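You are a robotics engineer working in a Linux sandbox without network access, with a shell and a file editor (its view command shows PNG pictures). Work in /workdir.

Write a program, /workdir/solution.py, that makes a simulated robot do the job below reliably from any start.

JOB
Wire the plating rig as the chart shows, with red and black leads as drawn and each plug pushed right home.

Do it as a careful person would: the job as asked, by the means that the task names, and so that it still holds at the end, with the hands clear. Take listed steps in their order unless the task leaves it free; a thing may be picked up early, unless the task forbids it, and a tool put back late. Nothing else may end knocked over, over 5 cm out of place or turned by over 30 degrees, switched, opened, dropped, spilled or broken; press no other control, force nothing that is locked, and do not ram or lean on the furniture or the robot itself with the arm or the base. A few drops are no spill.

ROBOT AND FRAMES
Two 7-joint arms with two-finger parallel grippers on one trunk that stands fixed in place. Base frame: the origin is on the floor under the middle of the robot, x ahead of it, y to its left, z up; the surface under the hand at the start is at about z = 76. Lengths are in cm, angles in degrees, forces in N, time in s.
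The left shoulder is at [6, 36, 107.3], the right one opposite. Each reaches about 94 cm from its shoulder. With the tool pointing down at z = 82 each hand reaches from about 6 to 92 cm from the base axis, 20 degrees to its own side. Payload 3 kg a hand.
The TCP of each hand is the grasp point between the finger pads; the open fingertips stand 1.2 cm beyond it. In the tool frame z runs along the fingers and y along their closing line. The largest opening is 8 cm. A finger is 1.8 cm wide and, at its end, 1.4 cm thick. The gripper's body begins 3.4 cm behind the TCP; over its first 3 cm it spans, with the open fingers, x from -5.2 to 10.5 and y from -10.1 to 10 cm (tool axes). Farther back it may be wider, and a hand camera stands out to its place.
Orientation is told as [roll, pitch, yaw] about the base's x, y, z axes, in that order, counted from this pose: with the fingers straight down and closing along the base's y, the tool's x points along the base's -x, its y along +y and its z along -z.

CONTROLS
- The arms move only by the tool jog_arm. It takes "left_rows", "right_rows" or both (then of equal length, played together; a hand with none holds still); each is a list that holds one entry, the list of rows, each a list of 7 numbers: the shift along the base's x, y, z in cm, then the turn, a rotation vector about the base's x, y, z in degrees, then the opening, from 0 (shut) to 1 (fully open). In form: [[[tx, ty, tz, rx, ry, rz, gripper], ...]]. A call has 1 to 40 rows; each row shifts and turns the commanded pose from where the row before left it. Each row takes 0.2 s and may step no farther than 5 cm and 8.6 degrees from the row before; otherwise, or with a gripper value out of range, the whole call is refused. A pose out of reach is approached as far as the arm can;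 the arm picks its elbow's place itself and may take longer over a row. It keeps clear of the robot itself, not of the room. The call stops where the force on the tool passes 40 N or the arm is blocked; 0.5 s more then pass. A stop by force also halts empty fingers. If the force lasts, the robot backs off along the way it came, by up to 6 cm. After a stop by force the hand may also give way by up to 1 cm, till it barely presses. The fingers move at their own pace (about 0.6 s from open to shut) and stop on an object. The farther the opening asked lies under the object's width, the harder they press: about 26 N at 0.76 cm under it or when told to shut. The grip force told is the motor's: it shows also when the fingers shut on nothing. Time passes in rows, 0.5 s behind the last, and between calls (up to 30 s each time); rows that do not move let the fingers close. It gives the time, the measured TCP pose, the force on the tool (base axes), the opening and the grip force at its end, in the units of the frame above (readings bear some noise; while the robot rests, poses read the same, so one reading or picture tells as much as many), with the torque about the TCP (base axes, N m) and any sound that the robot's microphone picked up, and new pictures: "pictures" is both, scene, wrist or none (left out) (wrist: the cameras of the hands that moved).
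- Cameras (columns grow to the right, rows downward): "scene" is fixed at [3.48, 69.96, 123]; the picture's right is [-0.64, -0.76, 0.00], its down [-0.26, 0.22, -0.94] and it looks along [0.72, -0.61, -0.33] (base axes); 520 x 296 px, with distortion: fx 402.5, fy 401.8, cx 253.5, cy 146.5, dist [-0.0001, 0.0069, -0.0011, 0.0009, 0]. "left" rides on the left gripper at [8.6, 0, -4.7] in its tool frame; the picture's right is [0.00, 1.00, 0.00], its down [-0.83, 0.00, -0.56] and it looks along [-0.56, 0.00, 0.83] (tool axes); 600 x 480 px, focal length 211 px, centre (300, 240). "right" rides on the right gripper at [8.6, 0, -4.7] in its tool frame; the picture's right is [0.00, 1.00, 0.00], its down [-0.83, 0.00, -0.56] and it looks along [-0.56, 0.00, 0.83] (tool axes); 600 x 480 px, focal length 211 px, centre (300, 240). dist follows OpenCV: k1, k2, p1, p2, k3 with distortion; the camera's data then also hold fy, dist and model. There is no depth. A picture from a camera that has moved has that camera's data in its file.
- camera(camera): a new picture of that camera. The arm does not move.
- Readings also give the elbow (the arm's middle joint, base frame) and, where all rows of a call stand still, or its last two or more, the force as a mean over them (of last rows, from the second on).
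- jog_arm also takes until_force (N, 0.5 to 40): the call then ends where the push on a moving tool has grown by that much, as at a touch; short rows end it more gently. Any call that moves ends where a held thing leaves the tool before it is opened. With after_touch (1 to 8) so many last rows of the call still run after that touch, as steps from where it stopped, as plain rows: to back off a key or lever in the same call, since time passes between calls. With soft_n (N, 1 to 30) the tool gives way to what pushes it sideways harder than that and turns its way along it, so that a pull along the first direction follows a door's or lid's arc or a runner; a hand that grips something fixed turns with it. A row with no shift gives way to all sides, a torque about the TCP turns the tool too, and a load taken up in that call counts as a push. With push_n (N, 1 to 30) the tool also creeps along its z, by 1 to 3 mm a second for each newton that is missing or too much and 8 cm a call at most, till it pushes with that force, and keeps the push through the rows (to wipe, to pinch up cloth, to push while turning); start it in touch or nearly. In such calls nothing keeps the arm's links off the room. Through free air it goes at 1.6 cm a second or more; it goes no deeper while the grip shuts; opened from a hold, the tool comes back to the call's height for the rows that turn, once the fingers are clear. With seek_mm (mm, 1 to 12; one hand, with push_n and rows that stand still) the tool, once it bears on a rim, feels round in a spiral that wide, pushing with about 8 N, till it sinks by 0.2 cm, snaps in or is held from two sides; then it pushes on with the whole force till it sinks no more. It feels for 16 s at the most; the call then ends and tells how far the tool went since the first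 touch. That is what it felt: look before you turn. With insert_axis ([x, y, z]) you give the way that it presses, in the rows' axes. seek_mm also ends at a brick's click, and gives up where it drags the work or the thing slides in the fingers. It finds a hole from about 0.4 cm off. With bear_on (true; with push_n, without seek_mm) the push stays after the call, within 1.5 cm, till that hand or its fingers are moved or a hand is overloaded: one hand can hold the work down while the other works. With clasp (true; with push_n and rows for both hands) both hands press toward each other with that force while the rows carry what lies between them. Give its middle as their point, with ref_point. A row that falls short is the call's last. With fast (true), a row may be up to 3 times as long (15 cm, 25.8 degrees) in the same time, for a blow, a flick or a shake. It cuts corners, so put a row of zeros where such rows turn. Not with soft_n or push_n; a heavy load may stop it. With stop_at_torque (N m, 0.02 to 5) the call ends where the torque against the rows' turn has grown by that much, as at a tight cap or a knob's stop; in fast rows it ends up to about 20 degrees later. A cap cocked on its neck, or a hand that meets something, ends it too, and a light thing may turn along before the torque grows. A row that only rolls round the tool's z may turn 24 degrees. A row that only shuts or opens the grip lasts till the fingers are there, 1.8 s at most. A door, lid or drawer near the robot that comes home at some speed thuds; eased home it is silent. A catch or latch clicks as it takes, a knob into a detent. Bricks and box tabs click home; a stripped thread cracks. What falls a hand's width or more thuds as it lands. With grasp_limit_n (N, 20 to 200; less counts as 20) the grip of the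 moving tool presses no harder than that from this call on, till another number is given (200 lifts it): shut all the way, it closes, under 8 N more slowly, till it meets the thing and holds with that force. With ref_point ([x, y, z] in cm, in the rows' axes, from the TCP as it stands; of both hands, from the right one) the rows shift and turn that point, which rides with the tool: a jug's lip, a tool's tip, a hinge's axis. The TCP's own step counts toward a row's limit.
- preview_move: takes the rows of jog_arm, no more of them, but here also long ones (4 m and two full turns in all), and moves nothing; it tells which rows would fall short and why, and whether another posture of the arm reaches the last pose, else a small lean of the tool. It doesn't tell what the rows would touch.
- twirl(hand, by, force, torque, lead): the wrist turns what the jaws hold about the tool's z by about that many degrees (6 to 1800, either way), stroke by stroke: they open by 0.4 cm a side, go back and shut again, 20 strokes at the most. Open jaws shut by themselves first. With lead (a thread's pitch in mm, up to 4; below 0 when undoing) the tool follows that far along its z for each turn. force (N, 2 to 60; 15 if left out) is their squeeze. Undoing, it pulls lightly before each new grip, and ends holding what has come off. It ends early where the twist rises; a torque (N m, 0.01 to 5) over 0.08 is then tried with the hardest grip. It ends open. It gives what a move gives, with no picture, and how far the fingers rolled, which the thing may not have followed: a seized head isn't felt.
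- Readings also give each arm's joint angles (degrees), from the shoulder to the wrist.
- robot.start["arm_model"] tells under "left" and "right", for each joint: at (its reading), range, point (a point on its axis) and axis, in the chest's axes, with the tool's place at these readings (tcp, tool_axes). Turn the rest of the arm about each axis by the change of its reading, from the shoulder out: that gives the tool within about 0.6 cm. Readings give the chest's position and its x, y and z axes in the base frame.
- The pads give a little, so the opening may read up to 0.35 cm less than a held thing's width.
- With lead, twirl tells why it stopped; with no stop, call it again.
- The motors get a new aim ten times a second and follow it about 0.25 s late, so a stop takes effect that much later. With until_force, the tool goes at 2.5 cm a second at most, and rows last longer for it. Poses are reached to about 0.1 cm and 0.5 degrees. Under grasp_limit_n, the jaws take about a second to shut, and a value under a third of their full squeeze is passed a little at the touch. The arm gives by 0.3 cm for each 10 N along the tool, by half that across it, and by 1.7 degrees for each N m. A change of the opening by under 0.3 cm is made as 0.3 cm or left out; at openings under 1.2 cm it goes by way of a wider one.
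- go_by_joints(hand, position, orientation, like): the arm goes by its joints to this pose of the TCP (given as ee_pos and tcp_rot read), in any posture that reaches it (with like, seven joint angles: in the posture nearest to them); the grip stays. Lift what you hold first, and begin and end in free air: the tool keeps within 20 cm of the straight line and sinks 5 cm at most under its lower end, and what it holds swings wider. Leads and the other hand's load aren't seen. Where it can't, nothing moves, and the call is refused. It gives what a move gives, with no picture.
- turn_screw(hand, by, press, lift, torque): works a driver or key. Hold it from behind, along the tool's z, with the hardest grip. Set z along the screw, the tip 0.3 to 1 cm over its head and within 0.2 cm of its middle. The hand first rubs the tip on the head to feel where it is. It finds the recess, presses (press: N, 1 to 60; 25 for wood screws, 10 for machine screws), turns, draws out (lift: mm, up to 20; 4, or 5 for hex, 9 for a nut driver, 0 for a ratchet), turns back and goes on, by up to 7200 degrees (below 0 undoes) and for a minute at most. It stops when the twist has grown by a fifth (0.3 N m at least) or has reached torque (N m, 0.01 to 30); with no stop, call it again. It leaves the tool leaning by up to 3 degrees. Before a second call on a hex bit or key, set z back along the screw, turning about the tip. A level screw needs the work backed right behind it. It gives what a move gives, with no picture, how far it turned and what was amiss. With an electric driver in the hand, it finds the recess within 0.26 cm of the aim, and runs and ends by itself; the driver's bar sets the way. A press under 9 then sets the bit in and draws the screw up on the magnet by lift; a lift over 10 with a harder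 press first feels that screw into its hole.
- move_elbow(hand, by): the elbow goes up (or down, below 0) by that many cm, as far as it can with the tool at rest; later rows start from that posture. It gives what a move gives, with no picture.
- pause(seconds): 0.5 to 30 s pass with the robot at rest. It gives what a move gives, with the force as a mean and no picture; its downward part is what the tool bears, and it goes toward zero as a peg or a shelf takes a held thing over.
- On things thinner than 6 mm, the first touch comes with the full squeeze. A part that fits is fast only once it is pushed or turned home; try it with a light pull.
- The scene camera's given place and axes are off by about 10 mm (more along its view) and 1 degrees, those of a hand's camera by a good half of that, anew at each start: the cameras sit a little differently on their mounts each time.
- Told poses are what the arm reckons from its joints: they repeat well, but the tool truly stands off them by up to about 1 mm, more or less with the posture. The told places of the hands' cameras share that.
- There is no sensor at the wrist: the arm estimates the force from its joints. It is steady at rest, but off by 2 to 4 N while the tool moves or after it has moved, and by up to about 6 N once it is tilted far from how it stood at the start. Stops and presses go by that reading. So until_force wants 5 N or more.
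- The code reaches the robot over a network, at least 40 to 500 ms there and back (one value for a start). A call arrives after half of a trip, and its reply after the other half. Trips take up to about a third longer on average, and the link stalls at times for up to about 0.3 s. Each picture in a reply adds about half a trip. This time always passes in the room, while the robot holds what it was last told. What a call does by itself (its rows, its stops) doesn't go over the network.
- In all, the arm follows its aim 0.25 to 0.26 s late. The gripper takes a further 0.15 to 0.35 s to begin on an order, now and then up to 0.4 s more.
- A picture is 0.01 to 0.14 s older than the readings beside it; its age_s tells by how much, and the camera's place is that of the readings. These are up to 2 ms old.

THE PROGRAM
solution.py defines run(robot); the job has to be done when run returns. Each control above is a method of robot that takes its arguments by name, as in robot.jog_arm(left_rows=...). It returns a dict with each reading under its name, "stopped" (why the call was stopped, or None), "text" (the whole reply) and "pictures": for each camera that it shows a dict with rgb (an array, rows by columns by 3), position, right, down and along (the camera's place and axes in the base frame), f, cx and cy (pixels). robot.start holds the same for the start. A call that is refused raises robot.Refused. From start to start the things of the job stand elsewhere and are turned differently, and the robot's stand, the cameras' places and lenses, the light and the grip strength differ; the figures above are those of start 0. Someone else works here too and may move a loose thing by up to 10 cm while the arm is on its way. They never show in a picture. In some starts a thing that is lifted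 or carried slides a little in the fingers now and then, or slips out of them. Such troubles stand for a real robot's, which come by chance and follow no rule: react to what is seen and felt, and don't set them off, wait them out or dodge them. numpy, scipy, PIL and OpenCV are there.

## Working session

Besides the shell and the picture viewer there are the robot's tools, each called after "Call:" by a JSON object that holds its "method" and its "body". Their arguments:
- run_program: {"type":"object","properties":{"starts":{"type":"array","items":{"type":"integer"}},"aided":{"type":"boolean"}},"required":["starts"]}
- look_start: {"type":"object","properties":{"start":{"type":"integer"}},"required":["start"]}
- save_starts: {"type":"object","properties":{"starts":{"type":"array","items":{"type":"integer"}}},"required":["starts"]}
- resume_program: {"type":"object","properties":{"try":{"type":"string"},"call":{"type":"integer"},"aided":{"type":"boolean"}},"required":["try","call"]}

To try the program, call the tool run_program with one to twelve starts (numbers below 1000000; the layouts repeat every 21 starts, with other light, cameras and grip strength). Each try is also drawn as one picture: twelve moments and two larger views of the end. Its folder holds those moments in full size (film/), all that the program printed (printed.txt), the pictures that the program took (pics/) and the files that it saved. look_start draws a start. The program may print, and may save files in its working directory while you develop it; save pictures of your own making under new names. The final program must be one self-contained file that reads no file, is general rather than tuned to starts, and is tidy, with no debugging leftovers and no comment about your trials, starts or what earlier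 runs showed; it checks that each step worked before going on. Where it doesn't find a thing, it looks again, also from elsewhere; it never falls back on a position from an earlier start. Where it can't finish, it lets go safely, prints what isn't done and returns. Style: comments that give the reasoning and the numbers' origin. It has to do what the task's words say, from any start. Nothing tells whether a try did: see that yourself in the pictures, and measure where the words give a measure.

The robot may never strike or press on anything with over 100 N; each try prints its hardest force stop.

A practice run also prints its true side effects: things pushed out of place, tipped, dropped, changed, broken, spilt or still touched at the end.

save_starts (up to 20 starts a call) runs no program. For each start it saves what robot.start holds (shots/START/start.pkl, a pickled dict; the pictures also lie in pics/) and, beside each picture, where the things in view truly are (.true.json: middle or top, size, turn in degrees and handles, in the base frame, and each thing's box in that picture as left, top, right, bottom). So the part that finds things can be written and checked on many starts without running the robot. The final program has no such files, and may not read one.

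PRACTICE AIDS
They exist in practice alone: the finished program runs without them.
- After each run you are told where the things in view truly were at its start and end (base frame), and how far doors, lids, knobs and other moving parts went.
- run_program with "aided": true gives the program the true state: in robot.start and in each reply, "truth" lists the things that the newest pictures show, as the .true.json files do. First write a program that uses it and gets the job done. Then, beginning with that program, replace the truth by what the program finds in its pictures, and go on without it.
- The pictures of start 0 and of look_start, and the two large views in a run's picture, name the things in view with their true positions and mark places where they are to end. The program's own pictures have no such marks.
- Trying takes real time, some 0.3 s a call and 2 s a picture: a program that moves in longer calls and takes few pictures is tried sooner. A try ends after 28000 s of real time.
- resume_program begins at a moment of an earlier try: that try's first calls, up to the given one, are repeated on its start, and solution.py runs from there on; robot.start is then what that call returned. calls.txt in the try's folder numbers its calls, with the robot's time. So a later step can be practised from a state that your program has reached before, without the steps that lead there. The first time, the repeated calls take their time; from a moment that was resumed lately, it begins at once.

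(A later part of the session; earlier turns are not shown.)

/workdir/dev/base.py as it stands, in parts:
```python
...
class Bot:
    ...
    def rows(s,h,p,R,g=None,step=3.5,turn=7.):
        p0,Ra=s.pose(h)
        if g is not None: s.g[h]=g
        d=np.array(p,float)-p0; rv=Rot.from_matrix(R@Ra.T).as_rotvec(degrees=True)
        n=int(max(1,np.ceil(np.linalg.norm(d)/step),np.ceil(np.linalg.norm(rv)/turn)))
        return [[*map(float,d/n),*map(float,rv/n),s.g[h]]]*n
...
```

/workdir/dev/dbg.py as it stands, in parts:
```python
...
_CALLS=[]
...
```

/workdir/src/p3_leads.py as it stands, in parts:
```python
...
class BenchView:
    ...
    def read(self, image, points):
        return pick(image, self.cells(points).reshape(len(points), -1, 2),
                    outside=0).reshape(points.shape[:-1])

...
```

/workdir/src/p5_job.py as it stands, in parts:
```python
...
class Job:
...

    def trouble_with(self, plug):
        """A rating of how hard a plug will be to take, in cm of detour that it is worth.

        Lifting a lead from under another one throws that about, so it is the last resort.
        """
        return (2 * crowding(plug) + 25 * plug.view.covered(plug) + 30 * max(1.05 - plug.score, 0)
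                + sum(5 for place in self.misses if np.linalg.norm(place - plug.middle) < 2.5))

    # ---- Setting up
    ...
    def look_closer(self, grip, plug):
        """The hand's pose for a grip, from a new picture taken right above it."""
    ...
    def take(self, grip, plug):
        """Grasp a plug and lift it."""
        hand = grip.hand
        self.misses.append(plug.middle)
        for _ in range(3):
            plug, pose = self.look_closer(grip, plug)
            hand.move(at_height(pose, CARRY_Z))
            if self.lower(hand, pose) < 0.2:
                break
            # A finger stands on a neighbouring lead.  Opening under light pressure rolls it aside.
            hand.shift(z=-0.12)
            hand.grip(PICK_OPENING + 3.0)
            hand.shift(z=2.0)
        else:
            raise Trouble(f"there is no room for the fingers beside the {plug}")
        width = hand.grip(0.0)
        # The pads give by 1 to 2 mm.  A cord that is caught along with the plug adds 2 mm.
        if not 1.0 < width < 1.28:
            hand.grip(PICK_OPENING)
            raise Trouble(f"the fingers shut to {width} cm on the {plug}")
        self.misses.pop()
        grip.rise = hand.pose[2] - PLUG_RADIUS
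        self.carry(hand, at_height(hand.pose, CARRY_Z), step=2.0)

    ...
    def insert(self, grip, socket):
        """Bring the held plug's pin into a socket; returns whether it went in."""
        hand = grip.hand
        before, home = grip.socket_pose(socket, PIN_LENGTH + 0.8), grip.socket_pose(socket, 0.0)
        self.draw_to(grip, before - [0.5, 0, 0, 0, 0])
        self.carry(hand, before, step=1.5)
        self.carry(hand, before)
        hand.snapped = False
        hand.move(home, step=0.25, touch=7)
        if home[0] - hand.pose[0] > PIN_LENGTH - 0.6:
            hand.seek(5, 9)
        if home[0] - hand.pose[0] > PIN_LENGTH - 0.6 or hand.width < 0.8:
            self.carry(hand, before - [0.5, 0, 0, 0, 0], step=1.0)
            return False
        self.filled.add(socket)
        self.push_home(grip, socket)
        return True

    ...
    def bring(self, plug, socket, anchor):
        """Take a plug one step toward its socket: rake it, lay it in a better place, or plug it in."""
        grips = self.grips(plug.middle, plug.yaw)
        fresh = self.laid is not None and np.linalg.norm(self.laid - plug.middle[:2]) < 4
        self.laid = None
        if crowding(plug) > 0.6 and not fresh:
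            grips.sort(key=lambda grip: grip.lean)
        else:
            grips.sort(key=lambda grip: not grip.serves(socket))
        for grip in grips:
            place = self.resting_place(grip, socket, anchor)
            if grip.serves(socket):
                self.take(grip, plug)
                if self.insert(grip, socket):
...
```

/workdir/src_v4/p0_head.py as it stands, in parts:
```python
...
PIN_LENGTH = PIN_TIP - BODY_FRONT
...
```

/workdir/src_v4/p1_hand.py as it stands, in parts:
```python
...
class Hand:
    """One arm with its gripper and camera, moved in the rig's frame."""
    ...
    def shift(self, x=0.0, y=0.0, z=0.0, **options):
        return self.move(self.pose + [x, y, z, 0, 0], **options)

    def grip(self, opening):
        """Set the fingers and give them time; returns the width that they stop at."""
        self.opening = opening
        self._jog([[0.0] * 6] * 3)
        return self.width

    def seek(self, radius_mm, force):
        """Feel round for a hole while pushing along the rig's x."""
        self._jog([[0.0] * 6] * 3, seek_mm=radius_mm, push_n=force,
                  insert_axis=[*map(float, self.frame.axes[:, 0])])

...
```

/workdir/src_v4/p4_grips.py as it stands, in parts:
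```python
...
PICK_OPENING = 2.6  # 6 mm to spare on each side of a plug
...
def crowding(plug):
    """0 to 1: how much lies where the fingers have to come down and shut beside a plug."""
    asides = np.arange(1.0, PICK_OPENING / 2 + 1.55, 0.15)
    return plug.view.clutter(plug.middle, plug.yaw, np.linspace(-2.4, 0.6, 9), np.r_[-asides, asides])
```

View /workdir/dev/a.png

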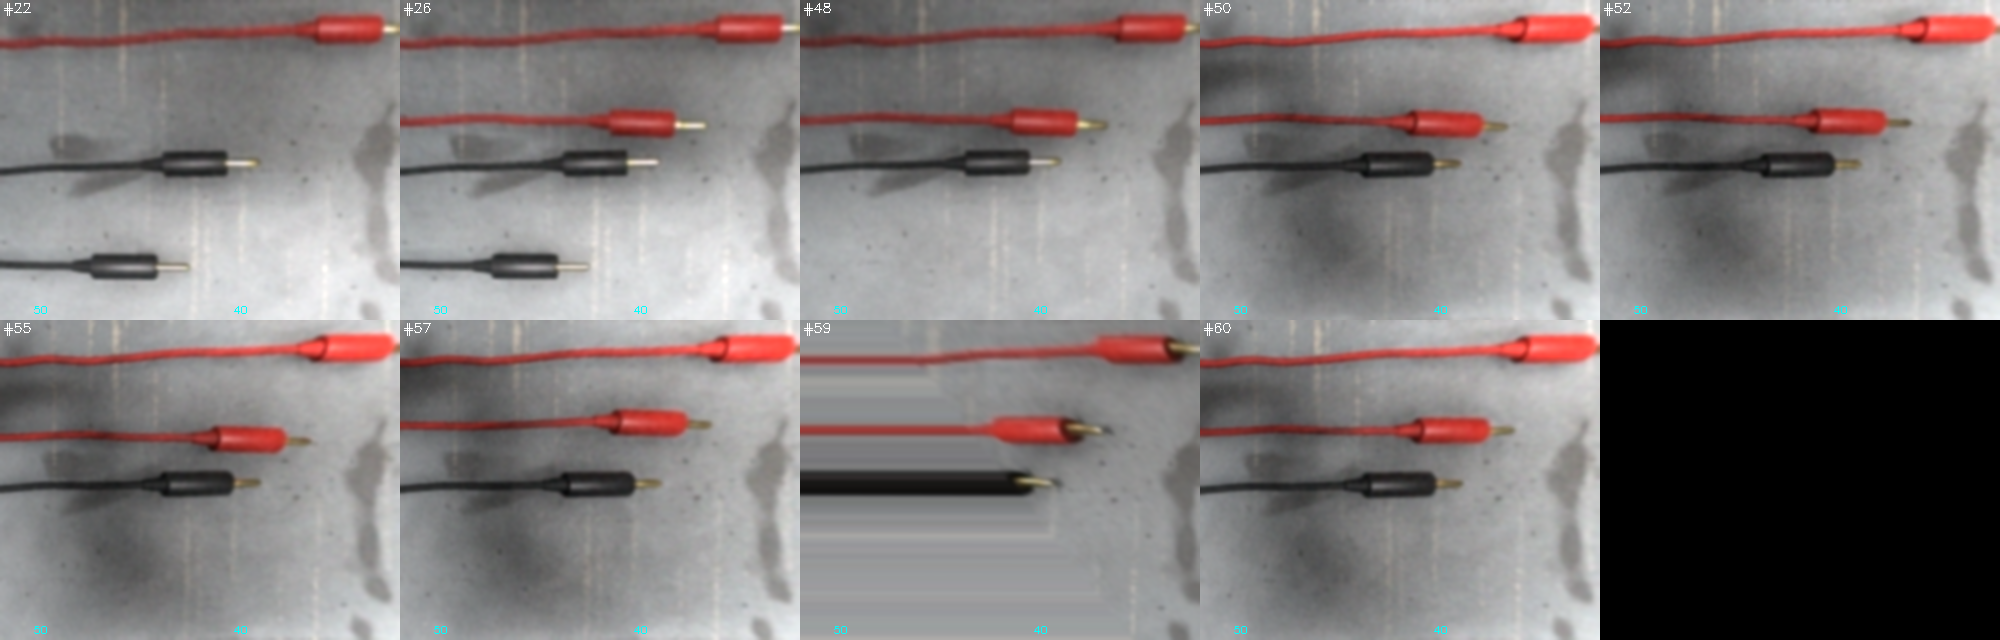

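```bash
cd /workdir; python3 - <<'E'
p='/workdir/src/p5_job.py'; s=open(p).read()
s=s.replace('''        for _ in range(3):
            plug, pose = self.look_closer(grip, plug)
''','''        for aside in (-0.9, 1.8, 0.0):
            plug, pose = self.look_closer(grip, plug)
''')
s=s.replace('''            # A finger stands on a neighbouring lead.  Opening under light pressure rolls it aside.
            hand.shift(z=-0.12)
            hand.grip(PICK_OPENING + 3.0)
            hand.shift(z=2.0)
''','''            # A finger stands on a neighbouring lead.  Opening under light pressure rolls it aside,
            # and an upright grip may as well go for the rear or the front of the plug's body.
            hand.shift(z=-0.12)
            hand.grip(PICK_OPENING + 3.0)
            hand.shift(z=2.0)
            if not grip.lean:
                grip.along += onward
''').replace("for aside in (-0.9, 1.8, 0.0):","for onward in (-0.9, 1.8, -0.9):")
s=s.replace('''        if home[0] - hand.pose[0] > PIN_LENGTH - 0.6:
            hand.seek(5, 9)
''','''        if home[0] - hand.pose[0] > PIN_LENGTH - 0.6 and hand.width > 0.8:
            hand.seek(5, 9)
''')
s=s.replace('''                + sum(5 for place in self.misses if np.linalg.norm(place - plug.middle) < 2.5))
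''','''                + 5 * self.missed(plug))
''')
s=s.replace('''    def trouble_with(self, plug):''','''    def missed(self, plug):
        """How many tries have failed where this plug lies."""
        return sum(np.linalg.norm(place - plug.middle) < 2.5 for place in self.misses)

    def trouble_with(self, plug):''')
s=s.replace("if crowding(plug) > 0.6 and not fresh:","if not fresh and (crowding(plug) > 0.6 or self.missed(plug)):")
open(p,'w').write(s)
E
cat > dev/slip.py <<'E'


# ---- development only: drop the held plug now and then, to exercise the recovery
_rng=np.random.default_rng()
_jog1=Hand._jog
_DROPS=[]
def _jog2(self,rows,**o):
    if self.opening==0 and self.width>.8 and 'seek_mm' not in o and len(rows)>1 and np.abs(rows).sum()>2 and len(_DROPS)<3:
        hit=np.nonzero(_rng.random(len(rows))<1/250)[0]
        if len(hit):
            _jog1(self,rows[:hit[0]+1],**o); _DROPS.append(1)
            _CALLS.append('## DROP at %s'%np.round(self.pose,1))
            self.opening=3.0; _jog1(self,[[0.]*6]*2); self.opening=0.0; _jog1(self,[[0.]*6]*2)
            return 'stopped: the held thing left the tool'
    return _jog1(self,rows,**o)
Hand._jog=_jog2
E
cat dev/mk.sh; dev/mk.sh dev/dbg.py dev/slip.py; python3 -c "import solution"
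```

```text
#!/bin/bash
cd /workdir; cat src/p*.py $@ > solution.py; python3 -m py_compile solution.py && rm -rf __pycache__
```

Call:
{"method": "run_program", "body": {"starts": [401,402,403,405,406,408,412,415], "aided": true}}

```text
start 401: the program ran to its end; ended at 1112 s after 526 calls; force stops 0; side effects: none; picture: runs/030_start401/film.png
truly, at the start (base frame, cm): red lead middle [62.7, -3.2, 76.3]; red plug middle [61.6, 17.0, 76.6], turned -177.0 degrees; red plug middle [63.9, -23.3, 76.6], turned 4.0 degrees; black lead middle [67.5, 10.1, 76.3]; black plug middle [68.1, 30.3, 76.6], turned 127.0 degrees; black plug middle [66.9, -10.1, 76.6], turned 38.0 degrees; red lead middle [68.8, -2.0, 76.3]; red plug middle [70.7, 18.1, 76.6], turned -12.0 degrees; red plug middle [68.5, -22.2, 76.6], turned 180.0 degrees; black lead middle [72.8, 8.0, 76.3]; black plug middle [73.7, 28.2, 76.6], turned 168.0 degrees; black plug middle [72.0, -12.1, 76.6], turned 10.0 degrees; red lead middle [75.6, -2.4, 76.3]; red plug middle [75.5, 17.8, 76.6], turned 180.0 degrees; red plug middle [75.8, -22.6, 76.6], turned 1.0 degrees
truly, at the end (base frame, cm): red lead middle [68.7, 17.5, 78.2]; red plug middle [77.7, 29.8, 79.8], turned -86.0 degrees; red plug middle [77.8, 6.5, 79.8], turned 91.0 degrees; black lead middle [67.2, -14.9, 77.9]; black plug middle [77.9, -8.3, 79.8], turned -88.0 degrees; black plug middle [77.9, -21.1, 79.8], turned 99.0 degrees; red lead middle [73.5, 24.7, 78.4]; red plug middle [77.8, 25.1, 79.8], turned 91.0 degrees; red plug middle [77.8, 18.3, 79.8], turned 90.0 degrees; black lead middle [67.7, 4.9, 77.9]; black plug middle [77.8, 13.7, 79.8], turned -88.0 degrees; black plug middle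 [77.9, -3.7, 79.8], turned 93.0 degrees; red lead middle [67.8, -7.4, 77.8]; red plug middle [77.8, 1.9, 79.8], turned -89.0 degrees; red plug middle [77.9, -16.5, 79.8], turned -92.0 degrees
truly, parts that move: caliper jaw slides from 0 (shut) to 130 (open) mm: -0 at the start, -0 to -0 on the way, -0 at the end
done: all five leads are plugged in as the chart shows
troubles 2 rakes 5 relays 5 snaps 10 thuds 2 untwist 2 repush 1

start 402: the program ran to its end; ended at 1017 s after 445 calls; force stops 0; side effects: none; picture: runs/030_start402/film.png
truly, at the start (base frame, cm): red lead middle [61.9, 3.6, 76.3]; red plug middle [61.6, 23.8, 76.6], turned -179.0 degrees; red plug middle [62.4, -16.6, 76.6], turned 2.0 degrees; black lead middle [64.8, 12.3, 76.3]; black plug middle [64.1, 32.5, 76.6], turned 177.0 degrees; black plug middle [65.4, -7.8, 76.6], turned 6.0 degrees; red lead middle [68.9, 4.0, 76.3]; red plug middle [69.0, 24.2, 76.6], turned 179.0 degrees; red plug middle [69.0, -16.2, 76.6], turned 0.0 degrees; black lead middle [70.8, 15.7, 76.3]; black plug middle [70.9, 35.9, 76.6], turned 175.0 degrees; black plug middle [70.6, -4.5, 76.6], turned 4.0 degrees; red lead middle [75.0, 6.3, 76.3]; red plug middle [75.2, 26.5, 76.6], turned 179.0 degrees; red plug middle [74.9, -13.9, 76.6], turned 0.0 degrees; plating rig middle [82.8, 8.0, 81.1], turned -90.0 degrees
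truly, at the end (base frame, cm): red lead middle [67.0, 26.4, 78.0]; red plug middle [77.8, 30.2, 79.8], turned -90.0 degrees; red plug middle [77.8, 23.3, 79.8], turned -92.0 degrees; black lead middle [67.2, -9.9, 77.9]; black plug middle [77.9, -3.3, 79.8], turned -89.0 degrees; black plug middle [77.9, -16.1, 79.8], turned -118.0 degrees; red lead middle [68.6, 23.0, 78.3]; red plug middle [77.8, 34.8, 79.8], turned -88.0 degrees; red plug middle [77.8, 11.5, 79.8], turned -96.0 degrees; black lead middle [67.6, 9.9, 78.1]; black plug middle [77.8, 18.7, 79.8], turned -90.0 degrees; black plug middle [77.9, 1.3, 79.8], turned -90.0 degrees; red lead middle [67.8, -2.5, 77.9]; red plug middle [77.9, 6.9, 79.8], turned -89.0 degrees; red plug middle [77.9, -11.5, 79.8], turned -93.0 degrees
truly, parts that move: caliper jaw slides from 0 (shut) to 130 (open) mm: -0 at the start, -0 to -0 on the way, -0 at the end; right wing nut turns from 0 (shut) to 1440 (open) degrees: -0 at the start, -0 to -0 on the way, -0 at the end; left wing nut turns from 0 (shut) to 1440 (open) degrees: -0 at the start, -0 to -0 on the way, -0 at the end; washer on the stud slides from 0 (shut) to 7 (open) mm: 0 at the start, 0 to 0 on the way, 0 at the end
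done: all five leads are plugged in as the chart shows
troubles 0 rakes 2 relays 4 snaps 10 thuds 0 untwist 2 repush 0

start 403: the program ran to its end; ended at 2001 s after 1081 calls; force stops 0; side effects: none; picture: runs/030_start403/film.png
truly, at the start (base frame, cm): red lead middle [61.8, -8.7, 76.3]; red plug middle [61.8, 11.5, 76.6], turned 180.0 degrees; red plug middle [62.0, -28.9, 76.6], turned 1.0 degrees; black lead middle [67.3, -2.2, 76.3]; black plug middle [68.1, 18.0, 76.6], turned 178.0 degrees; black plug middle [66.9, -22.4, 76.6], turned -1.0 degrees; red lead middle [70.0, -19.5, 76.3]; red plug middle [68.5, 0.6, 76.6], turned -178.0 degrees; red plug middle [71.9, -39.6, 76.6], turned 6.0 degrees; black lead middle [73.0, -3.6, 76.3]; black plug middle [73.4, 16.6, 76.6], turned 175.0 degrees; black plug middle [72.6, -23.8, 76.6], turned 3.0 degrees; red lead middle [75.8, -15.0, 76.3]; red plug middle [76.2, 5.2, 76.6], turned 178.0 degrees; red plug middle [75.5, -35.2, 76.6], turned -1.0 degrees; wiring chart middle [93.9, 19.9, 89.6], turned -92.0 degrees
truly, at the end (base frame, cm): red lead middle [74.6, 47.7, 76.3]; red plug middle [76.2, 27.6, 76.6], turned 9.0 degrees; black lead middle [66.2, -19.5, 77.6]; black plug middle [67.9, -1.1, 76.6], turned 157.0 degrees; black plug middle [77.7, -31.1, 79.8], turned 90.0 degrees; red lead middle [67.7, -17.5, 77.8]; red plug middle [77.7, -8.1, 79.8], turned -88.0 degrees; red plug middle [77.7, -26.5, 79.8], turned 94.0 degrees; black plug middle [64.5, 38.4, 76.7], turned -176.0 degrees; red lead middle [71.2, 51.2, 76.4]; red plug middle [71.1, 31.0, 76.8], turned -31.0 degrees
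truly, parts that move: caliper jaw slides from 0 (shut) to 130 (open) mm: -0 at the start, -0 to -0 on the way, -0 at the end
not done: no plug is right home in SWITCH BOX OUT, SWITCH BOX IN, POWER SUPPLY PLUS, POWER SUPPLY MINUS, AMMETER IN, RHEOSTAT OUT, RHEOSTAT IN
troubles 7 rakes 5 relays 51 snaps 3 thuds 3 untwist 0 repush 0

start 405: the program ran to its end; ended at 1081 s after 519 calls; force stops 0; side effects: none; picture: runs/030_start405/film.png
truly, at the start (base frame, cm): red lead middle [63.1, -7.7, 76.3]; red plug middle [63.1, 12.5, 76.6], turned 180.0 degrees; red plug middle [63.2, -27.9, 76.6], turned 1.0 degrees; black lead middle [64.9, 3.8, 76.3]; black plug middle [64.1, 24.0, 76.6], turned 175.0 degrees; black plug middle [65.7, -16.4, 76.6], turned 11.0 degrees; red lead middle [68.2, -7.0, 76.3]; red plug middle [69.2, 13.2, 76.6], turned 177.0 degrees; red plug middle [67.3, -27.2, 76.6], turned -2.0 degrees; black lead middle [71.6, 3.1, 76.3]; black plug middle [71.0, 23.3, 76.6], turned 2.0 degrees; black plug middle [72.1, -17.1, 76.6], turned -179.0 degrees; red lead middle [73.5, -5.0, 76.3]; red plug middle [74.4, 15.2, 76.6], turned 177.0 degrees; red plug middle [72.7, -25.2, 76.6], turned -2.0 degrees; caliper jaw middle [86.1, -39.3, 77.0], slid to -0.0 (shut 0.0, open 13.0)
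truly, at the end (base frame, cm): red lead middle [66.9, 16.1, 77.9]; red plug middle [77.7, 20.2, 79.8], turned -90.0 degrees; red plug middle [77.7, 13.3, 79.8], turned -91.0 degrees; black lead middle [67.5, -0.3, 78.0]; black plug middle [77.7, 8.7, 79.8], turned -90.0 degrees; black plug middle [77.7, -8.7, 79.8], turned -90.0 degrees; red lead middle [68.6, 13.1, 78.1]; red plug middle [77.7, 24.8, 79.8], turned 85.0 degrees; red plug middle [77.7, 1.5, 79.8], turned 90.0 degrees; black lead middle [67.2, -19.4, 78.1]; black plug middle [77.7, -13.3, 79.8], turned 90.0 degrees; black plug middle [77.7, -26.1, 79.8], turned 90.0 degrees; red lead middle [67.7, -12.5, 77.8]; red plug middle [77.7, -3.1, 79.8], turned -89.0 degrees; red plug middle [77.7, -21.5, 79.8], turned -92.0 degrees
truly, parts that move: caliper jaw slides from 0 (shut) to 130 (open) mm: -0 at the start, -0 to -0 on the way, -0 at the end; right wing nut turns from 0 (shut) to 1440 (open) degrees: -0 at the start, -0 to -0 on the way, -0 at the end; left wing nut turns from 0 (shut) to 1440 (open) degrees: -0 at the start, -0 to -0 on the way, -0 at the end; washer on the stud slides from 0 (shut) to 7 (open) mm: 0 at the start, 0 to 0 on the way, 0 at the end
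done: all five leads are plugged in as the chart shows
troubles 4 rakes 2 relays 1 snaps 10 thuds 0 untwist 2 repush 2

start 406: the program ran to its end; ended at 938 s after 513 calls; force stops 0; side effects: pl black3 a on the floor; pl black3 b on the floor; picture: runs/030_start406/film.png
truly, at the start (base frame, cm): red lead middle [61.8, -7.6, 76.3]; red plug middle [61.9, 12.6, 76.6], turned 179.0 degrees; red plug middle [61.9, -27.8, 76.6], turned 0.0 degrees; black lead middle [65.7, 1.6, 76.3]; black plug middle [66.7, 21.7, 76.6], turned 173.0 degrees; black plug middle [64.7, -18.6, 76.6], turned 1.0 degrees; red lead middle [66.9, -10.1, 76.3]; red plug middle [67.8, 10.1, 76.6], turned 177.0 degrees; red plug middle [66.2, -30.3, 76.6], turned -2.0 degrees; black lead middle [70.3, 9.4, 76.3]; black plug middle [70.0, 29.6, 76.6], turned 177.0 degrees; black plug middle [70.7, -10.8, 76.6], turned 5.0 degrees; red lead middle [74.0, 2.0, 76.3]; red plug middle [74.5, 22.2, 76.6], turned 178.0 degrees; red plug middle [73.7, -18.2, 76.6], turned -1.0 degrees
truly, at the end (base frame, cm): red lead middle [75.7, 52.6, 76.5]; red plug middle [75.5, 32.4, 76.7], turned 1.0 degrees; black lead middle [47.7, 13.9, 0.5]; black plug middle [42.2, -4.1, 0.7], turned -43.0 degrees; black plug middle [48.5, 34.0, 0.7], turned 175.0 degrees; red plug middle [69.7, 36.3, 76.7], turned 14.0 degrees; black lead middle [67.2, -20.0, 77.9]; black plug middle [77.8, -13.3, 79.8], turned -91.0 degrees; black plug middle [77.9, -26.1, 79.8], turned -106.0 degrees; red lead middle [67.7, -12.5, 77.9]; red plug middle [77.8, -3.1, 79.8], turned -89.0 degrees; red plug middle [77.8, -21.5, 79.8], turned -92.0 degrees
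truly, parts that move: caliper jaw slides from 0 (shut) to 130 (open) mm: -0 at the start, -0 to -0 on the way, -0 at the end; right wing nut turns from 0 (shut) to 1440 (open) degrees: -0 at the start, -0 to -0 on the way, -0 at the end; left wing nut turns from 0 (shut) to 1440 (open) degrees: -0 at the start, -0 to -0 on the way, -0 at the end
not done: no plug is right home in SWITCH BOX OUT, SWITCH BOX IN, POWER SUPPLY PLUS, POWER SUPPLY MINUS, AMMETER IN, RHEOSTAT OUT
troubles 51 rakes 1 relays 1 snaps 4 thuds 4 untwist 2 repush 3

start 408: the program ran to its end; ended at 2271 s after 1040 calls; force stops 0; side effects: pl rig tipped; picture: runs/030_start408/film.png
truly, at the start (base frame, cm): red lead middle [62.2, 5.8, 76.3]; red plug middle [63.1, 26.0, 76.6], turned 177.0 degrees; red plug middle [61.6, -14.4, 76.6], turned -2.0 degrees; black lead middle [64.7, 15.6, 76.3]; black plug middle [64.9, 35.8, 76.6], turned 176.0 degrees; black plug middle [64.5, -4.6, 76.6], turned 3.0 degrees; red lead middle [69.3, 3.3, 76.3]; red plug middle [68.2, 23.5, 76.6], turned -177.0 degrees; red plug middle [70.6, -16.8, 76.6], turned 4.0 degrees; black lead middle [72.3, 13.7, 76.3]; black plug middle [73.1, 33.9, 76.6], turned 175.0 degrees; black plug middle [71.6, -6.5, 76.6], turned 1.0 degrees; red lead middle [74.7, 1.2, 76.3]; red plug middle [74.3, 21.4, 76.6], turned -179.0 degrees; red plug middle [75.3, -19.0, 76.6], turned 2.0 degrees
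truly, at the end (base frame, cm): red lead middle [80.8, 66.6, 76.4]; black lead middle [68.6, 51.6, 89.1]; black plug middle [79.1, 49.1, 85.2], turned 154.0 degrees; black plug middle [61.7, 48.9, 85.1], turned -148.0 degrees; red lead middle [63.6, 53.9, 77.8]; red plug middle [77.3, 55.8, 78.2], turned 105.0 degrees; red plug middle [57.2, 54.1, 61.4], turned -99.0 degrees; black lead middle [50.7, 47.0, 95.7]; black plug middle [57.1, 48.9, 85.1], turned -43.0 degrees; red lead middle [59.1, 46.1, 84.7]; red plug middle [56.5, 40.9, 71.8], turned 116.0 degrees; red plug middle [48.9, 48.8, 85.2], turned -87.0 degrees; plating rig middle [68.4, 47.9, 80.0], turned -180.0 degrees
truly, parts that move: caliper jaw slides from 0 (shut) to 130 (open) mm: -0 at the start, -0 to -0 on the way, -0 at the end; right wing nut turns from 0 (shut) to 1440 (open) degrees: -0 at the start, -0 to -0 on the way, -0 at the end; washer on the stud slides from 0 (shut) to 7 (open) mm: 0 at the start, 0 to 0 on the way, 0 at the end; left wing nut turns from 0 (shut) to 1440 (open) degrees: -0 at the start, -0 to -0 on the way, -0 at the end
not done: no plug is right home in SWITCH BOX OUT, SWITCH BOX IN, POWER SUPPLY PLUS, POWER SUPPLY MINUS, AMMETER IN, AMMETER OUT, RHEOSTAT OUT, RHEOSTAT IN, TANK ANODE, TANK CATHODE
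troubles 64 rakes 7 relays 4 snaps 6 thuds 2 untwist 8 repush 2

start 412: the program ran to its end; ended at 1563 s after 721 calls; force stops 0; side effects: none; picture: runs/030_start412/film.png
truly, at the start (base frame, cm): red lead middle [62.9, -14.5, 76.3]; red plug middle [61.7, 5.7, 76.6], turned -177.0 degrees; red plug middle [64.2, -34.7, 76.6], turned 4.0 degrees; black lead middle [65.0, 6.4, 76.3]; black plug middle [65.3, 26.5, 76.6], turned 175.0 degrees; black plug middle [64.7, -13.8, 76.6], turned 3.0 degrees; red lead middle [69.4, -12.7, 76.3]; red plug middle [68.7, 7.5, 76.6], turned -178.0 degrees; red plug middle [70.4, -32.9, 76.6], turned 4.0 degrees; black lead middle [70.6, -3.2, 76.3]; black plug middle [70.4, 17.0, 76.6], turned 1.0 degrees; black plug middle [71.6, -23.4, 76.6], turned -173.0 degrees; red lead middle [74.4, -12.9, 76.3]; red plug middle [74.4, 7.3, 76.6], turned 180.0 degrees; red plug middle [74.5, -33.1, 76.6], turned 1.0 degrees; wiring chart middle [94.2, 19.5, 89.6], turned -90.0 degrees
truly, at the end (base frame, cm): red lead middle [68.4, 8.1, 78.3]; red plug middle [77.7, 19.8, 79.8], turned -89.0 degrees; red plug middle [77.8, -3.5, 79.8], turned -91.0 degrees; black lead middle [67.1, -24.8, 77.9]; black plug middle [77.7, -18.3, 79.8], turned -87.0 degrees; black plug middle [77.8, -31.1, 79.8], turned 113.0 degrees; red lead middle [67.1, 11.5, 78.2]; red plug middle [77.8, 15.2, 79.8], turned 90.0 degrees; red plug middle [77.8, 8.3, 79.8], turned 90.0 degrees; black lead middle [67.5, -5.4, 78.0]; black plug middle [77.8, 3.7, 79.8], turned -90.0 degrees; black plug middle [77.8, -13.7, 79.8], turned -90.0 degrees; red lead middle [67.7, -17.5, 77.8]; red plug middle [77.8, -8.1, 79.8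], turned -88.0 degrees; red plug middle [77.8, -26.5, 79.8], turned 96.0 degrees
truly, parts that move: caliper jaw slides from 0 (shut) to 130 (open) mm: -0 at the start, -0 to -0 on the way, -0 at the end
done: all five leads are plugged in as the chart shows
troubles 13 rakes 4 relays 4 snaps 10 thuds 3 untwist 2 repush 0

start 415: the program ran to its end; ended at 907 s after 445 calls; force stops 0; side effects: none; picture: runs/030_start415/film.png
truly, at the start (base frame, cm): red lead middle [63.4, -5.3, 76.3]; red plug middle [62.9, 14.9, 76.6], turned -179.0 degrees; red plug middle [64.1, -25.5, 76.6], turned 2.0 degrees; black lead middle [64.9, 7.7, 76.3]; black plug middle [64.0, 27.9, 76.6], turned 179.0 degrees; black plug middle [65.7, -12.5, 76.6], turned 5.0 degrees; red lead middle [67.7, -1.0, 76.3]; red plug middle [67.8, 19.2, 76.6], turned 179.0 degrees; red plug middle [67.8, -21.2, 76.6], turned 0.0 degrees; black lead middle [72.6, 7.9, 76.3]; black plug middle [74.4, 28.0, 76.6], turned 171.0 degrees; black plug middle [70.9, -12.3, 76.6], turned -1.0 degrees; red lead middle [73.8, -6.1, 76.3]; red plug middle [76.0, 14.0, 76.6], turned 173.0 degrees; red plug middle [71.7, -26.2, 76.6], turned -6.0 degrees; wiring chart middle [94.2, 29.5, 89.6], turned -90.0 degrees
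truly, at the end (base frame, cm): red lead middle [67.2, 22.1, 78.1]; red plug middle [77.8, 25.1, 79.8], turned 90.0 degrees; red plug middle [77.9, 18.2, 79.8], turned 91.0 degrees; black lead middle [67.8, 4.7, 77.9]; black plug middle [78.0, 13.6, 79.8], turned -89.0 degrees; black plug middle [78.1, -3.8, 79.8], turned -95.0 degrees; red lead middle [68.9, 18.1, 78.1]; red plug middle [77.8, 29.7, 79.8], turned 91.0 degrees; red plug middle [78.0, 6.4, 79.8], turned 90.0 degrees; black lead middle [67.6, -14.9, 77.9]; black plug middle [78.2, -8.4, 79.8], turned -89.0 degrees; black plug middle [78.3, -21.2, 79.8], turned 92.0 degrees; red lead middle [68.1, -7.6, 77.8]; red plug middle [78.1, 1.8, 79.8], turned -89.0 degrees; red plug middle [78.2, -16.6, 79.8], turned -93.0 degrees
truly, parts that move: caliper jaw slides from 0 (shut) to 130 (open) mm: -0 at the start, -0 to -0 on the way, -0 at the end
done: all five leads are plugged in as the chart shows
troubles 3 rakes 4 relays 1 snaps 10 thuds 3 untwist 2 repush 0
```

```bash
cd /workdir; grep -n '^## DROP' runs/030*/trace.txt; grep -n '^##' runs/030_start408/trace.txt | cut -c1-210 | awk 'NR<=90'
```

```text
runs/030_start401/trace.txt:44:## DROP at [-17.3  12.9  11.1 -87.9   0.3]
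runs/030_start401/trace.txt:83:## DROP at [ -10.1   36.7    3.5 -105.9   -0.3]
runs/030_start403/trace.txt:85:## DROP at [-13.8  29.5  34.5 -89.9   0.1]
runs/030_start403/trace.txt:174:## DROP at [ -8.9   9.   31.8 -87.8  -0. ]
runs/030_start403/trace.txt:193:## DROP at [-16.   24.5  15.7 -67.    0.1]
runs/030_start405/trace.txt:49:## DROP at [-15.1  84.7   7.  -89.8   0.2]
runs/030_start406/trace.txt:47:## DROP at [ -3.6  30.9  34.6 -89.7   0.2]
runs/030_start406/trace.txt:69:## DROP at [-13.6  28.4  34.5 -89.8  -0.1]
runs/030_start406/trace.txt:130:## DROP at [ -7.2  76.3  10.8 -89.9  -0.1]
runs/030_start408/trace.txt:121:## DROP at [ -7.5  23.7  34.5 -90.    0.1]
runs/030_start408/trace.txt:391:## DROP at [ -6.3  -2.3   8.9 -90.3  22. ]
runs/030_start408/trace.txt:514:## DROP at [-5.1  3.5  7.3  0.4 21.6]
runs/030_start412/trace.txt:86:## DROP at [-15.   81.7  14.4 -89.7   0.2]
runs/030_start412/trace.txt:130:## DROP at [-13.2  15.8  34.6 -89.9  -0. ]
runs/030_start412/trace.txt:177:## DROP at [ -7.3  52.9  33.7 -89.8  -0. ]
runs/030_start415/trace.txt:70:## DROP at [ -9.1  -3.7  34.5 -89.9  -0. ]
runs/030_start415/trace.txt:142:## DROP at [ -7.2  62.7  28.1 -90.2  -8.5]
runs/030_start415/trace.txt:172:## DROP at [-13.5  20.9  22.8 -79.4  -0.4]
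33:## plugs: r(-4.6,13.3) 92 s1.58 c1.00 L, r(-10.8,15.5) 94 s1.59 c0.00 L, r(-15.9,17.9) 88 s1.57 c1.00 L, b(-5.9,25.7) 88 s1.54 c0.00 L, b(-14.0,27.6) 90 s1.54 c0.00 L, b(-14.4,-12.6) -92 s1.17 c1.00, b(-7.4,
34:## taking r(-15.9,17.9) 88 s1.57 c1.00 left lean 0 back 1 skew 0
42:## towing to [ -3.6  73.2   2.4 -90.  -20. ]
54:## taking r(-6.3,33.9) -96 s1.57 c0.03 left lean 0 back 0 skew 0
71:## plugs: r(-10.8,15.4) 94 s1.58 c0.00 L, r(-4.6,13.3) 92 s1.45 c1.00 L, b(-5.7,25.8) 88 s1.55 c0.00 L, r(-3.6,32.5) -90 s1.53 c0.07, b(-13.9,27.6) 90 s1.49 c0.00 L, r(-3.6,72.8) 88 s1.51 c0.02 L, b(-14.4,-1
72:## taking b(-13.9,27.6) 90 s1.49 c0.00 left lean 0 back 1 skew 0
80:## towing to [-15.   85.7   2.4 -90.  -20. ]
96:## plugs: r(-4.6,13.3) 92 s1.58 c1.00 L, r(-10.8,15.6) 94 s1.58 c0.02 L, b(-5.7,25.8) 88 s1.56 c0.00 L, r(-3.6,32.5) -90 s1.50 c0.06, b(-14.3,46.2) -90 s1.12 c0.00, r(-3.6,72.8) 88 s1.48 c0.02 L, b(-7.4,-14.
97:## raking the r(-10.8,15.6) 94 s1.58 c0.02
107:## plugs: r(-13.3,15.4) 94 s1.59 c0.00 L, r(-4.7,13.2) 92 s1.53 c1.00 L, b(-14.4,46.1) -92 s1.45 c0.00, b(-5.8,25.7) 88 s1.56 c0.00 L, r(-3.6,32.5) -90 s1.48 c0.27, r(-3.6,72.8) 88 s1.47 c0.07 L, b(-7.5,-14
108:## taking r(-13.3,15.4) 94 s1.59 c0.00 left lean 0 back 1 skew 0
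116:## towing to [ -7.4  78.7   2.4 -90.  -20. ]
121:## DROP at [ -7.5  23.7  34.5 -90.    0.1]
124:## trouble: the left hand stopped: the held thing left the tool
129:## plugs: r(-3.7,32.7) -90 s1.58 c0.42, r(-13.7,41.9) 128 s1.54 c0.00 L, b(-6.1,25.7) 90 s1.39 c1.00 U L, r(-9.1,5.1) -112 s1.53 c1.00 U, r(-3.7,72.9) 88 s1.52 c0.02 L, r(-4.6,13.1) 86 s1.23 c1.00 L, b(-14.
130:## taking r(-13.7,41.9) 128 s1.54 c0.00 left lean 0 back 1 skew 0
138:## towing to [ -7.4  78.7   2.4 -90.  -20. ]
154:## plugs: b(-6.0,25.8) 88 s1.48 c0.00 L, r(-4.7,13.2) 88 s1.52 c1.00 L, r(-7.4,39.1) -90 s1.55 c0.00, r(-3.7,32.8) -92 s1.38 c0.57, b(-14.1,46.2) -90 s1.25 c0.00, r(-3.7,72.8) 88 s1.53 c1.00 L, r(-6.9,79.2)
155:## raking the b(-6.0,25.8) 88 s1.48 c0.00
165:## plugs: r(-4.7,13.2) 88 s1.59 c0.28 L, b(-12.2,25.9) 96 s1.50 c0.00 L, r(-3.7,32.7) -90 s1.59 c0.47, r(-7.4,39.2) -90 s1.52 c0.00, b(-14.2,46.2) -90 s1.24 c0.00, r(-3.6,72.9) 88 s1.53 c1.00 L, r(-6.9,79.2
166:## taking b(-12.2,25.9) 96 s1.50 c0.00 left lean 0 back 1 skew 0
174:## towing to [-11.2  82.2   2.4 -90.  -20. ]
190:## plugs: r(-4.7,13.2) 88 s1.59 c0.46 L, b(-14.1,46.4) -88 s1.48 c0.16, r(-7.4,39.1) -90 s1.50 c0.00, b(-11.1,42.7) -90 s1.40 c0.29, r(-3.7,32.5) -90 s1.42 c0.55, r(-3.7,72.8) 88 s1.51 c1.00 L, r(-6.9,79.2)
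193:## plugs: r(-4.7,13.2) 88 s1.59 c0.46 L, b(-14.1,46.4) -88 s1.48 c0.16, r(-7.4,39.1) -90 s1.50 c0.00, b(-11.1,42.7) -90 s1.40 c0.29, r(-3.7,32.5) -90 s1.42 c0.55, r(-3.7,72.8) 88 s1.51 c1.00 L, r(-6.9,79.2)
194:## raking the r(-3.8,-27.1) -90 s1.22 c0.03
206:## plugs: r(-8.7,12.2) 90 s1.59 c0.00 L, r(-3.7,32.6) -90 s1.59 c0.62, r(-7.6,39.2) -90 s1.49 c0.00, b(-11.1,42.8) -90 s1.40 c0.22, b(-14.2,46.2) -90 s1.27 c0.30, r(-3.8,72.9) 88 s1.52 c1.00 L, r(-7.0,79.2)
209:## plugs: r(-8.7,12.2) 90 s1.59 c0.00 L, r(-3.7,32.6) -90 s1.59 c0.62, r(-7.6,39.2) -90 s1.49 c0.00, b(-11.1,42.8) -90 s1.40 c0.22, b(-14.2,46.2) -90 s1.27 c0.30, r(-3.8,72.9) 88 s1.52 c1.00 L, r(-7.0,79.2)
210:## taking r(-11.2,-27.9) -98 s1.40 c0.02 right lean 22 back 0 skew 15
219:## inserting in 8
224:## pushing 8 from 0.91
231:## gap 8 0.48
234:## gap 8 0.48
239:## pushing again 8 from 0.46
246:## gap 8 -0.04
247:## a red plug is home in TANK ANODE
250:## far end of 8: r(-8.7,11.1) 78 s1.55 c0.00
251:## raking the r(-8.7,11.1) 78 s1.55 c0.00
260:## far end of 8: r(-11.2,11.5) 76 s1.58 c0.00
261:## taking r(-11.2,11.5) 76 s1.58 c0.00 right lean 22 back 0 skew 0
270:## inserting in 5
276:## pushing 5 from 0.55
283:## gap 5 0.04
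284:## a red plug is home in AMMETER OUT
286:## untwisting right
292:## plugs: r(-7.4,39.0) -90 s1.55 c0.00, r(-3.6,32.6) -90 s1.53 c0.13, b(-11.1,42.6) -90 s1.31 c0.05, b(-14.2,46.5) -88 s1.18 c0.00, r(-3.7,72.9) 88 s1.44 c1.00 L, r(-6.9,79.2) 94 s1.43 c0.00 L
293:## taking b(-11.1,42.6) -90 s1.31 c0.05 left lean 22 back 0 skew 0
301:## handing over at [-11.5 -13.1   1.6 -75.   22. ]
309:## taking b(-11.8,-14.2) -80 s1.37 c0.06 right lean 22 back 0 skew 15
311:## untwisting left
320:## inserting in 9
325:## pushing 9 from 0.79
332:## gap 9 0.48
335:## gap 9 0.44
340:## pushing again 9 from 0.44
347:## gap 9 -0.04
348:## a black plug is home in TANK CATHODE
351:## far end of 9: b(-12.8,6.7) 74 s1.49 c0.00
352:## taking b(-12.8,6.7) 74 s1.49 c0.00 right lean 22 back 0 skew 15
360:## inserting in 7
366:## pushing 7 from 0.76
373:## gap 7 0.04
374:## a black plug is home in RHEOSTAT IN
380:## plugs: r(-7.4,39.0) -90 s1.57 c0.00, r(-3.6,32.6) -90 s1.53 c0.01, b(-14.2,46.4) -88 s1.28 c0.00, r(-3.7,72.8) 88 s1.42 c1.00 L, r(-7.0,79.1) 94 s1.49 c0.13 L
381:## taking b(-14.2,46.4) -88 s1.28 c0.00 left lean 22 back 0 skew 0
389:## inserting in 6
391:## DROP at [ -6.3  -2.3   8.9 -90.3  22. ]
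394:## trouble: the plug slipped out of the fingers
401:## plugs: r(-3.6,32.7) -88 s1.56 c0.03, r(-7.6,39.2) -88 s1.53 c0.07, b(-12.8,34.2) 98 s1.48 c0.00 L, r(-3.7,72.9) 88 s1.51 c1.00 L, r(-7.0,79.2) 94 s1.50 c0.17 L, b(-6.0,-5.8) -88 s1.00 c1.00
404:## plugs: b(-5.9,-4.6) -94 s1.37 c0.00, r(-3.6,32.7) -88 s1.56 c0.03, r(-7.6,39.2) -88 s1.53 c0.07, b(-12.8,34.2) 98 s1.48 c0.00 L, r(-3.7,72.9) 88 s1.51 c1.00 L, r(-7.0,79.2) 94 s1.50 c0.17 L
405:## raking the b(-5.9,-4.6) -94 s1.37 c0.00
415:## plugs: r(-3.7,32.7) -90 s1.58 c0.72, r(-7.6,39.1) -88 s1.55 c0.01, b(-12.4,33.9) 86 s1.52 c0.00 L, r(-3.7,72.9) 88 s1.53 c1.00 L, r(-7.0,79.2) 94 s1.51 c0.31 L, b(-10.3,-5.8) -78 s1.17 c1.00
418:## plugs: b(-10.3,-5.9) -78 s1.37 c1.00, r(-3.7,32.7) -90 s1.58 c0.72, r(-7.6,39.1) -88 s1.55 c0.01, b(-12.4,33.9) 86 s1.52 c0.00 L, r(-3.7,72.9) 88 s1.53 c1.00 L, r(-7.0,79.2) 94 s1.51 c0.31 L
419:## raking the b(-10.3,-5.9) -78 s1.37 c1.00
429:## plugs: r(-3.7,32.6) -92 s1.59 c0.39, b(-13.8,33.9) 88 s1.53 c0.02 L, r(-7.5,39.2) -88 s1.49 c0.00, r(-3.7,72.9) 88 s1.50 c1.00 L, r(-6.9,79.2) 94 s1.46 c0.05 L, b(-12.2,-5.8) -68 s1.22 c1.00
432:## plugs: b(-12.2,-5.7) -70 s1.40 c1.00, r(-3.7,32.6) -92 s1.59 c0.39, b(-13.8,33.9) 88 s1.53 c0.02 L, r(-7.5,39.2) -88 s1.49 c0.00, r(-3.7,72.9) 88 s1.50 c1.00 L, r(-6.9,79.2) 94 s1.46 c0.05 L
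433:## taking b(-12.2,-5.7) -70 s1.40 c1.00 left lean 0 back 0 skew 0
441:## handing over at [-11.3   5.5   1.7 -75.    0. ]
449:## taking b(-13.4,3.3) -60 s1.40 c0.00 left lean 22 back 0 skew 0
457:## inserting in 6
463:## pushing 6 from 0.51
470:## gap 6 0.04
471:## a black plug is home in RHEOSTAT OUT
474:## far end of 6: b(-15.1,24.3) 80 s1.56 c0.00
475:## taking b(-15.1,24.3) 80 s1.56 c0.00 left lean 22 back 0 skew 0
483:## inserting in 3
489:## pushing 3 from 0.71
496:## gap 3 0.04
497:## a black plug is home in POWER SUPPLY MINUS
502:## plugs: r(-7.4,39.0) -90 s1.57 c0.00, r(-3.6,32.6) -90 s1.52 c0.16, r(-3.7,72.8) 88 s1.50 c1.00 L, r(-6.9,79.2) 94 s1.45 c0.05 L
503:## taking r(-7.4,39.0) -90 s1.57 c0.00 left lean 22 back 0 skew 0
```

View /workdir/runs/030_start408/film.png

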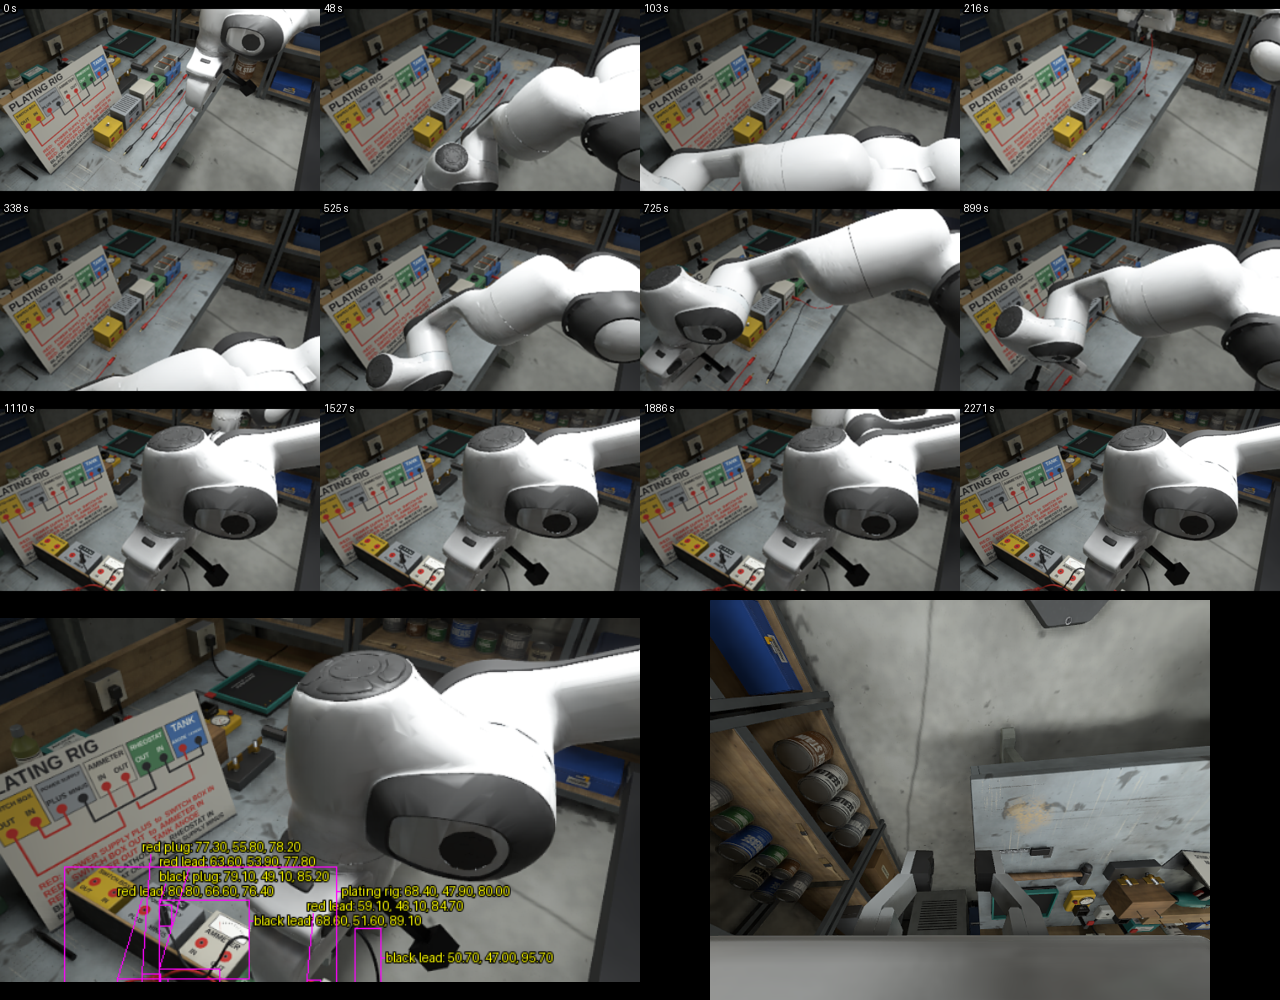

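```bash
cd /workdir; sed -n 510,545p runs/030_start408/trace.txt | cut -c1-200 | sed 's/ J\[.*//'
```

```text
left n4 {'until_force': 14} -> [-7.36, 40.11, 8.79, -90.04, 22.1] w1.16 F[0.2, 2.5, -1.2] t910.2  ['inhand 0.97 -0.09 -0.94']
## inserting in 4
left n28 {'until_force': 14} -> [-5.32, 3.46, 8.66, 0.06, 21.9] w1.16 F[0.3, 2.0, -2.5] t928.8  ['inhand 1.11 0.18 -1.01']
left n1 {'until_force': 14} -> [-5.13, 3.46, 7.29, 0.36, 21.6] w1.16 F[3.5, 0.5, -0.7] t930.2  ['inhand 1.12 0.17 -1.04']
## DROP at [-5.1  3.5  7.3  0.4 21.6]
left n2 {} -> [-5.12, 3.45, 7.29, 0.36, 21.6] w2.96 F[3.9, 1.3, -0.8] t931.8  
left n2 {} -> [-5.12, 3.44, 7.29, 0.36, 21.6] w0.00 F[3.9, 1.3, -0.7] t933.3  
## trouble: the plug slipped out of the fingers
left n3 {} -> [-5.12, 3.45, 7.29, 0.36, 21.6] w0.00 F[3.9, 1.3, -0.7] t934.6  
left n3 {} -> [-5.08, 3.34, 12.59, -0.04, 21.9] w0.00 F[0.3, 1.1, -2.3] t936.7  
left n12 {} -> [-7.1, 52.06, 22.01, -0.14, -0.0] w2.58 F[1.9, 0.7, -2.4] t939.8  
look left #79
left n7 {} -> [-6.93, 21.06, 21.97, 0.36, 0.1] w2.58 F[1.4, 1.9, -0.3] t942.3  
look left #80
## plugs: r(-3.6,32.8) -88 s1.59 c0.00, r(-7.5,34.9) 78 s1.58 c0.43 L, r(-3.8,72.9) 88 s1.52 c0.08 L, r(-6.0,-0.7) -40 s1.43 c0.09
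left n6 {} -> [-7.11, -5.11, 21.99, 0.04, -0.1] w2.58 F[-0.2, 2.3, -2.7] t945.6  
look left #81
## plugs: r(-6.0,-0.8) -42 s1.46 c1.00, r(-3.6,32.8) -88 s1.59 c0.00, r(-7.5,34.9) 78 s1.58 c0.43 L, r(-3.8,72.9) 88 s1.52 c0.08 L
## raking the r(-6.0,-0.8) -42 s1.46 c1.00
left n4 {} -> [-9.37, 5.16, 12.55, -0.41, 10.1] w0.00 F[1.4, 3.8, -0.9] t948.9  
left n4 {} -> [-9.3, 5.17, 3.06, 0.09, 9.9] w0.00 F[0.1, 3.4, -3.1] t950.4  
left n7 {'until_force': 6} -> [-9.37, 5.05, 1.5, 0.09, 9.9] w0.00 F[2.2, 2.0, -0.3] t952.5  
left n7 {'until_force': 10} -> [-12.81, 4.99, 1.55, 0.19, 10.2] w0.00 F[1.3, 3.2, -0.3] t954.6  
left n4 {} -> [-12.88, 5.04, 12.44, 0.09, 9.9] w0.00 F[2.1, 0.9, -0.3] t956.1  
left n11 {} -> [-6.97, 52.03, 22.06, -0.01, 0.2] w2.58 F[1.7, 1.2, -2.5] t959.0  
look left #82
left n7 {} -> [-6.98, 20.98, 21.97, 0.29, 0.1] w2.58 F[1.3, 2.9, -0.8] t961.6  
look left #83
## plugs: r(-7.5,34.9) 78 s1.54 c0.40 L, r(-3.7,32.8) -92 s1.44 c0.40, r(-3.8,72.9) 88 s1.53 c0.29 L, r(-9.4,-2.1) -50 s1.09 c1.00
left n6 {} -> [-6.96, -4.99, 22.05, -0.18, -0.2] w2.58 F[1.0, 3.5, -1.5] t964.6  
look left #84
## plugs: r(-9.5,-2.1) -50 s1.49 c1.00, r(-7.5,34.9) 78 s1.54 c0.40 L, r(-3.7,32.8) -92 s1.44 c0.40, r(-3.8,72.9) 88 s1.53 c0.29 L
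## taking r(-9.5,-2.1) -50 s1.49 c1.00 left lean 0 back 0 skew 15
left n5 {} -> [-9.76, -1.74, 12.47, -35.2, -0.0] w2.58 F[1.4, 1.4, 0.1] t968.1  
look left #85
left n1 {} -> [-9.6, -2.03, 8.89, -33.0, 0.1] w2.58 F[1.3, 1.2, -0.7] t969.4  
```

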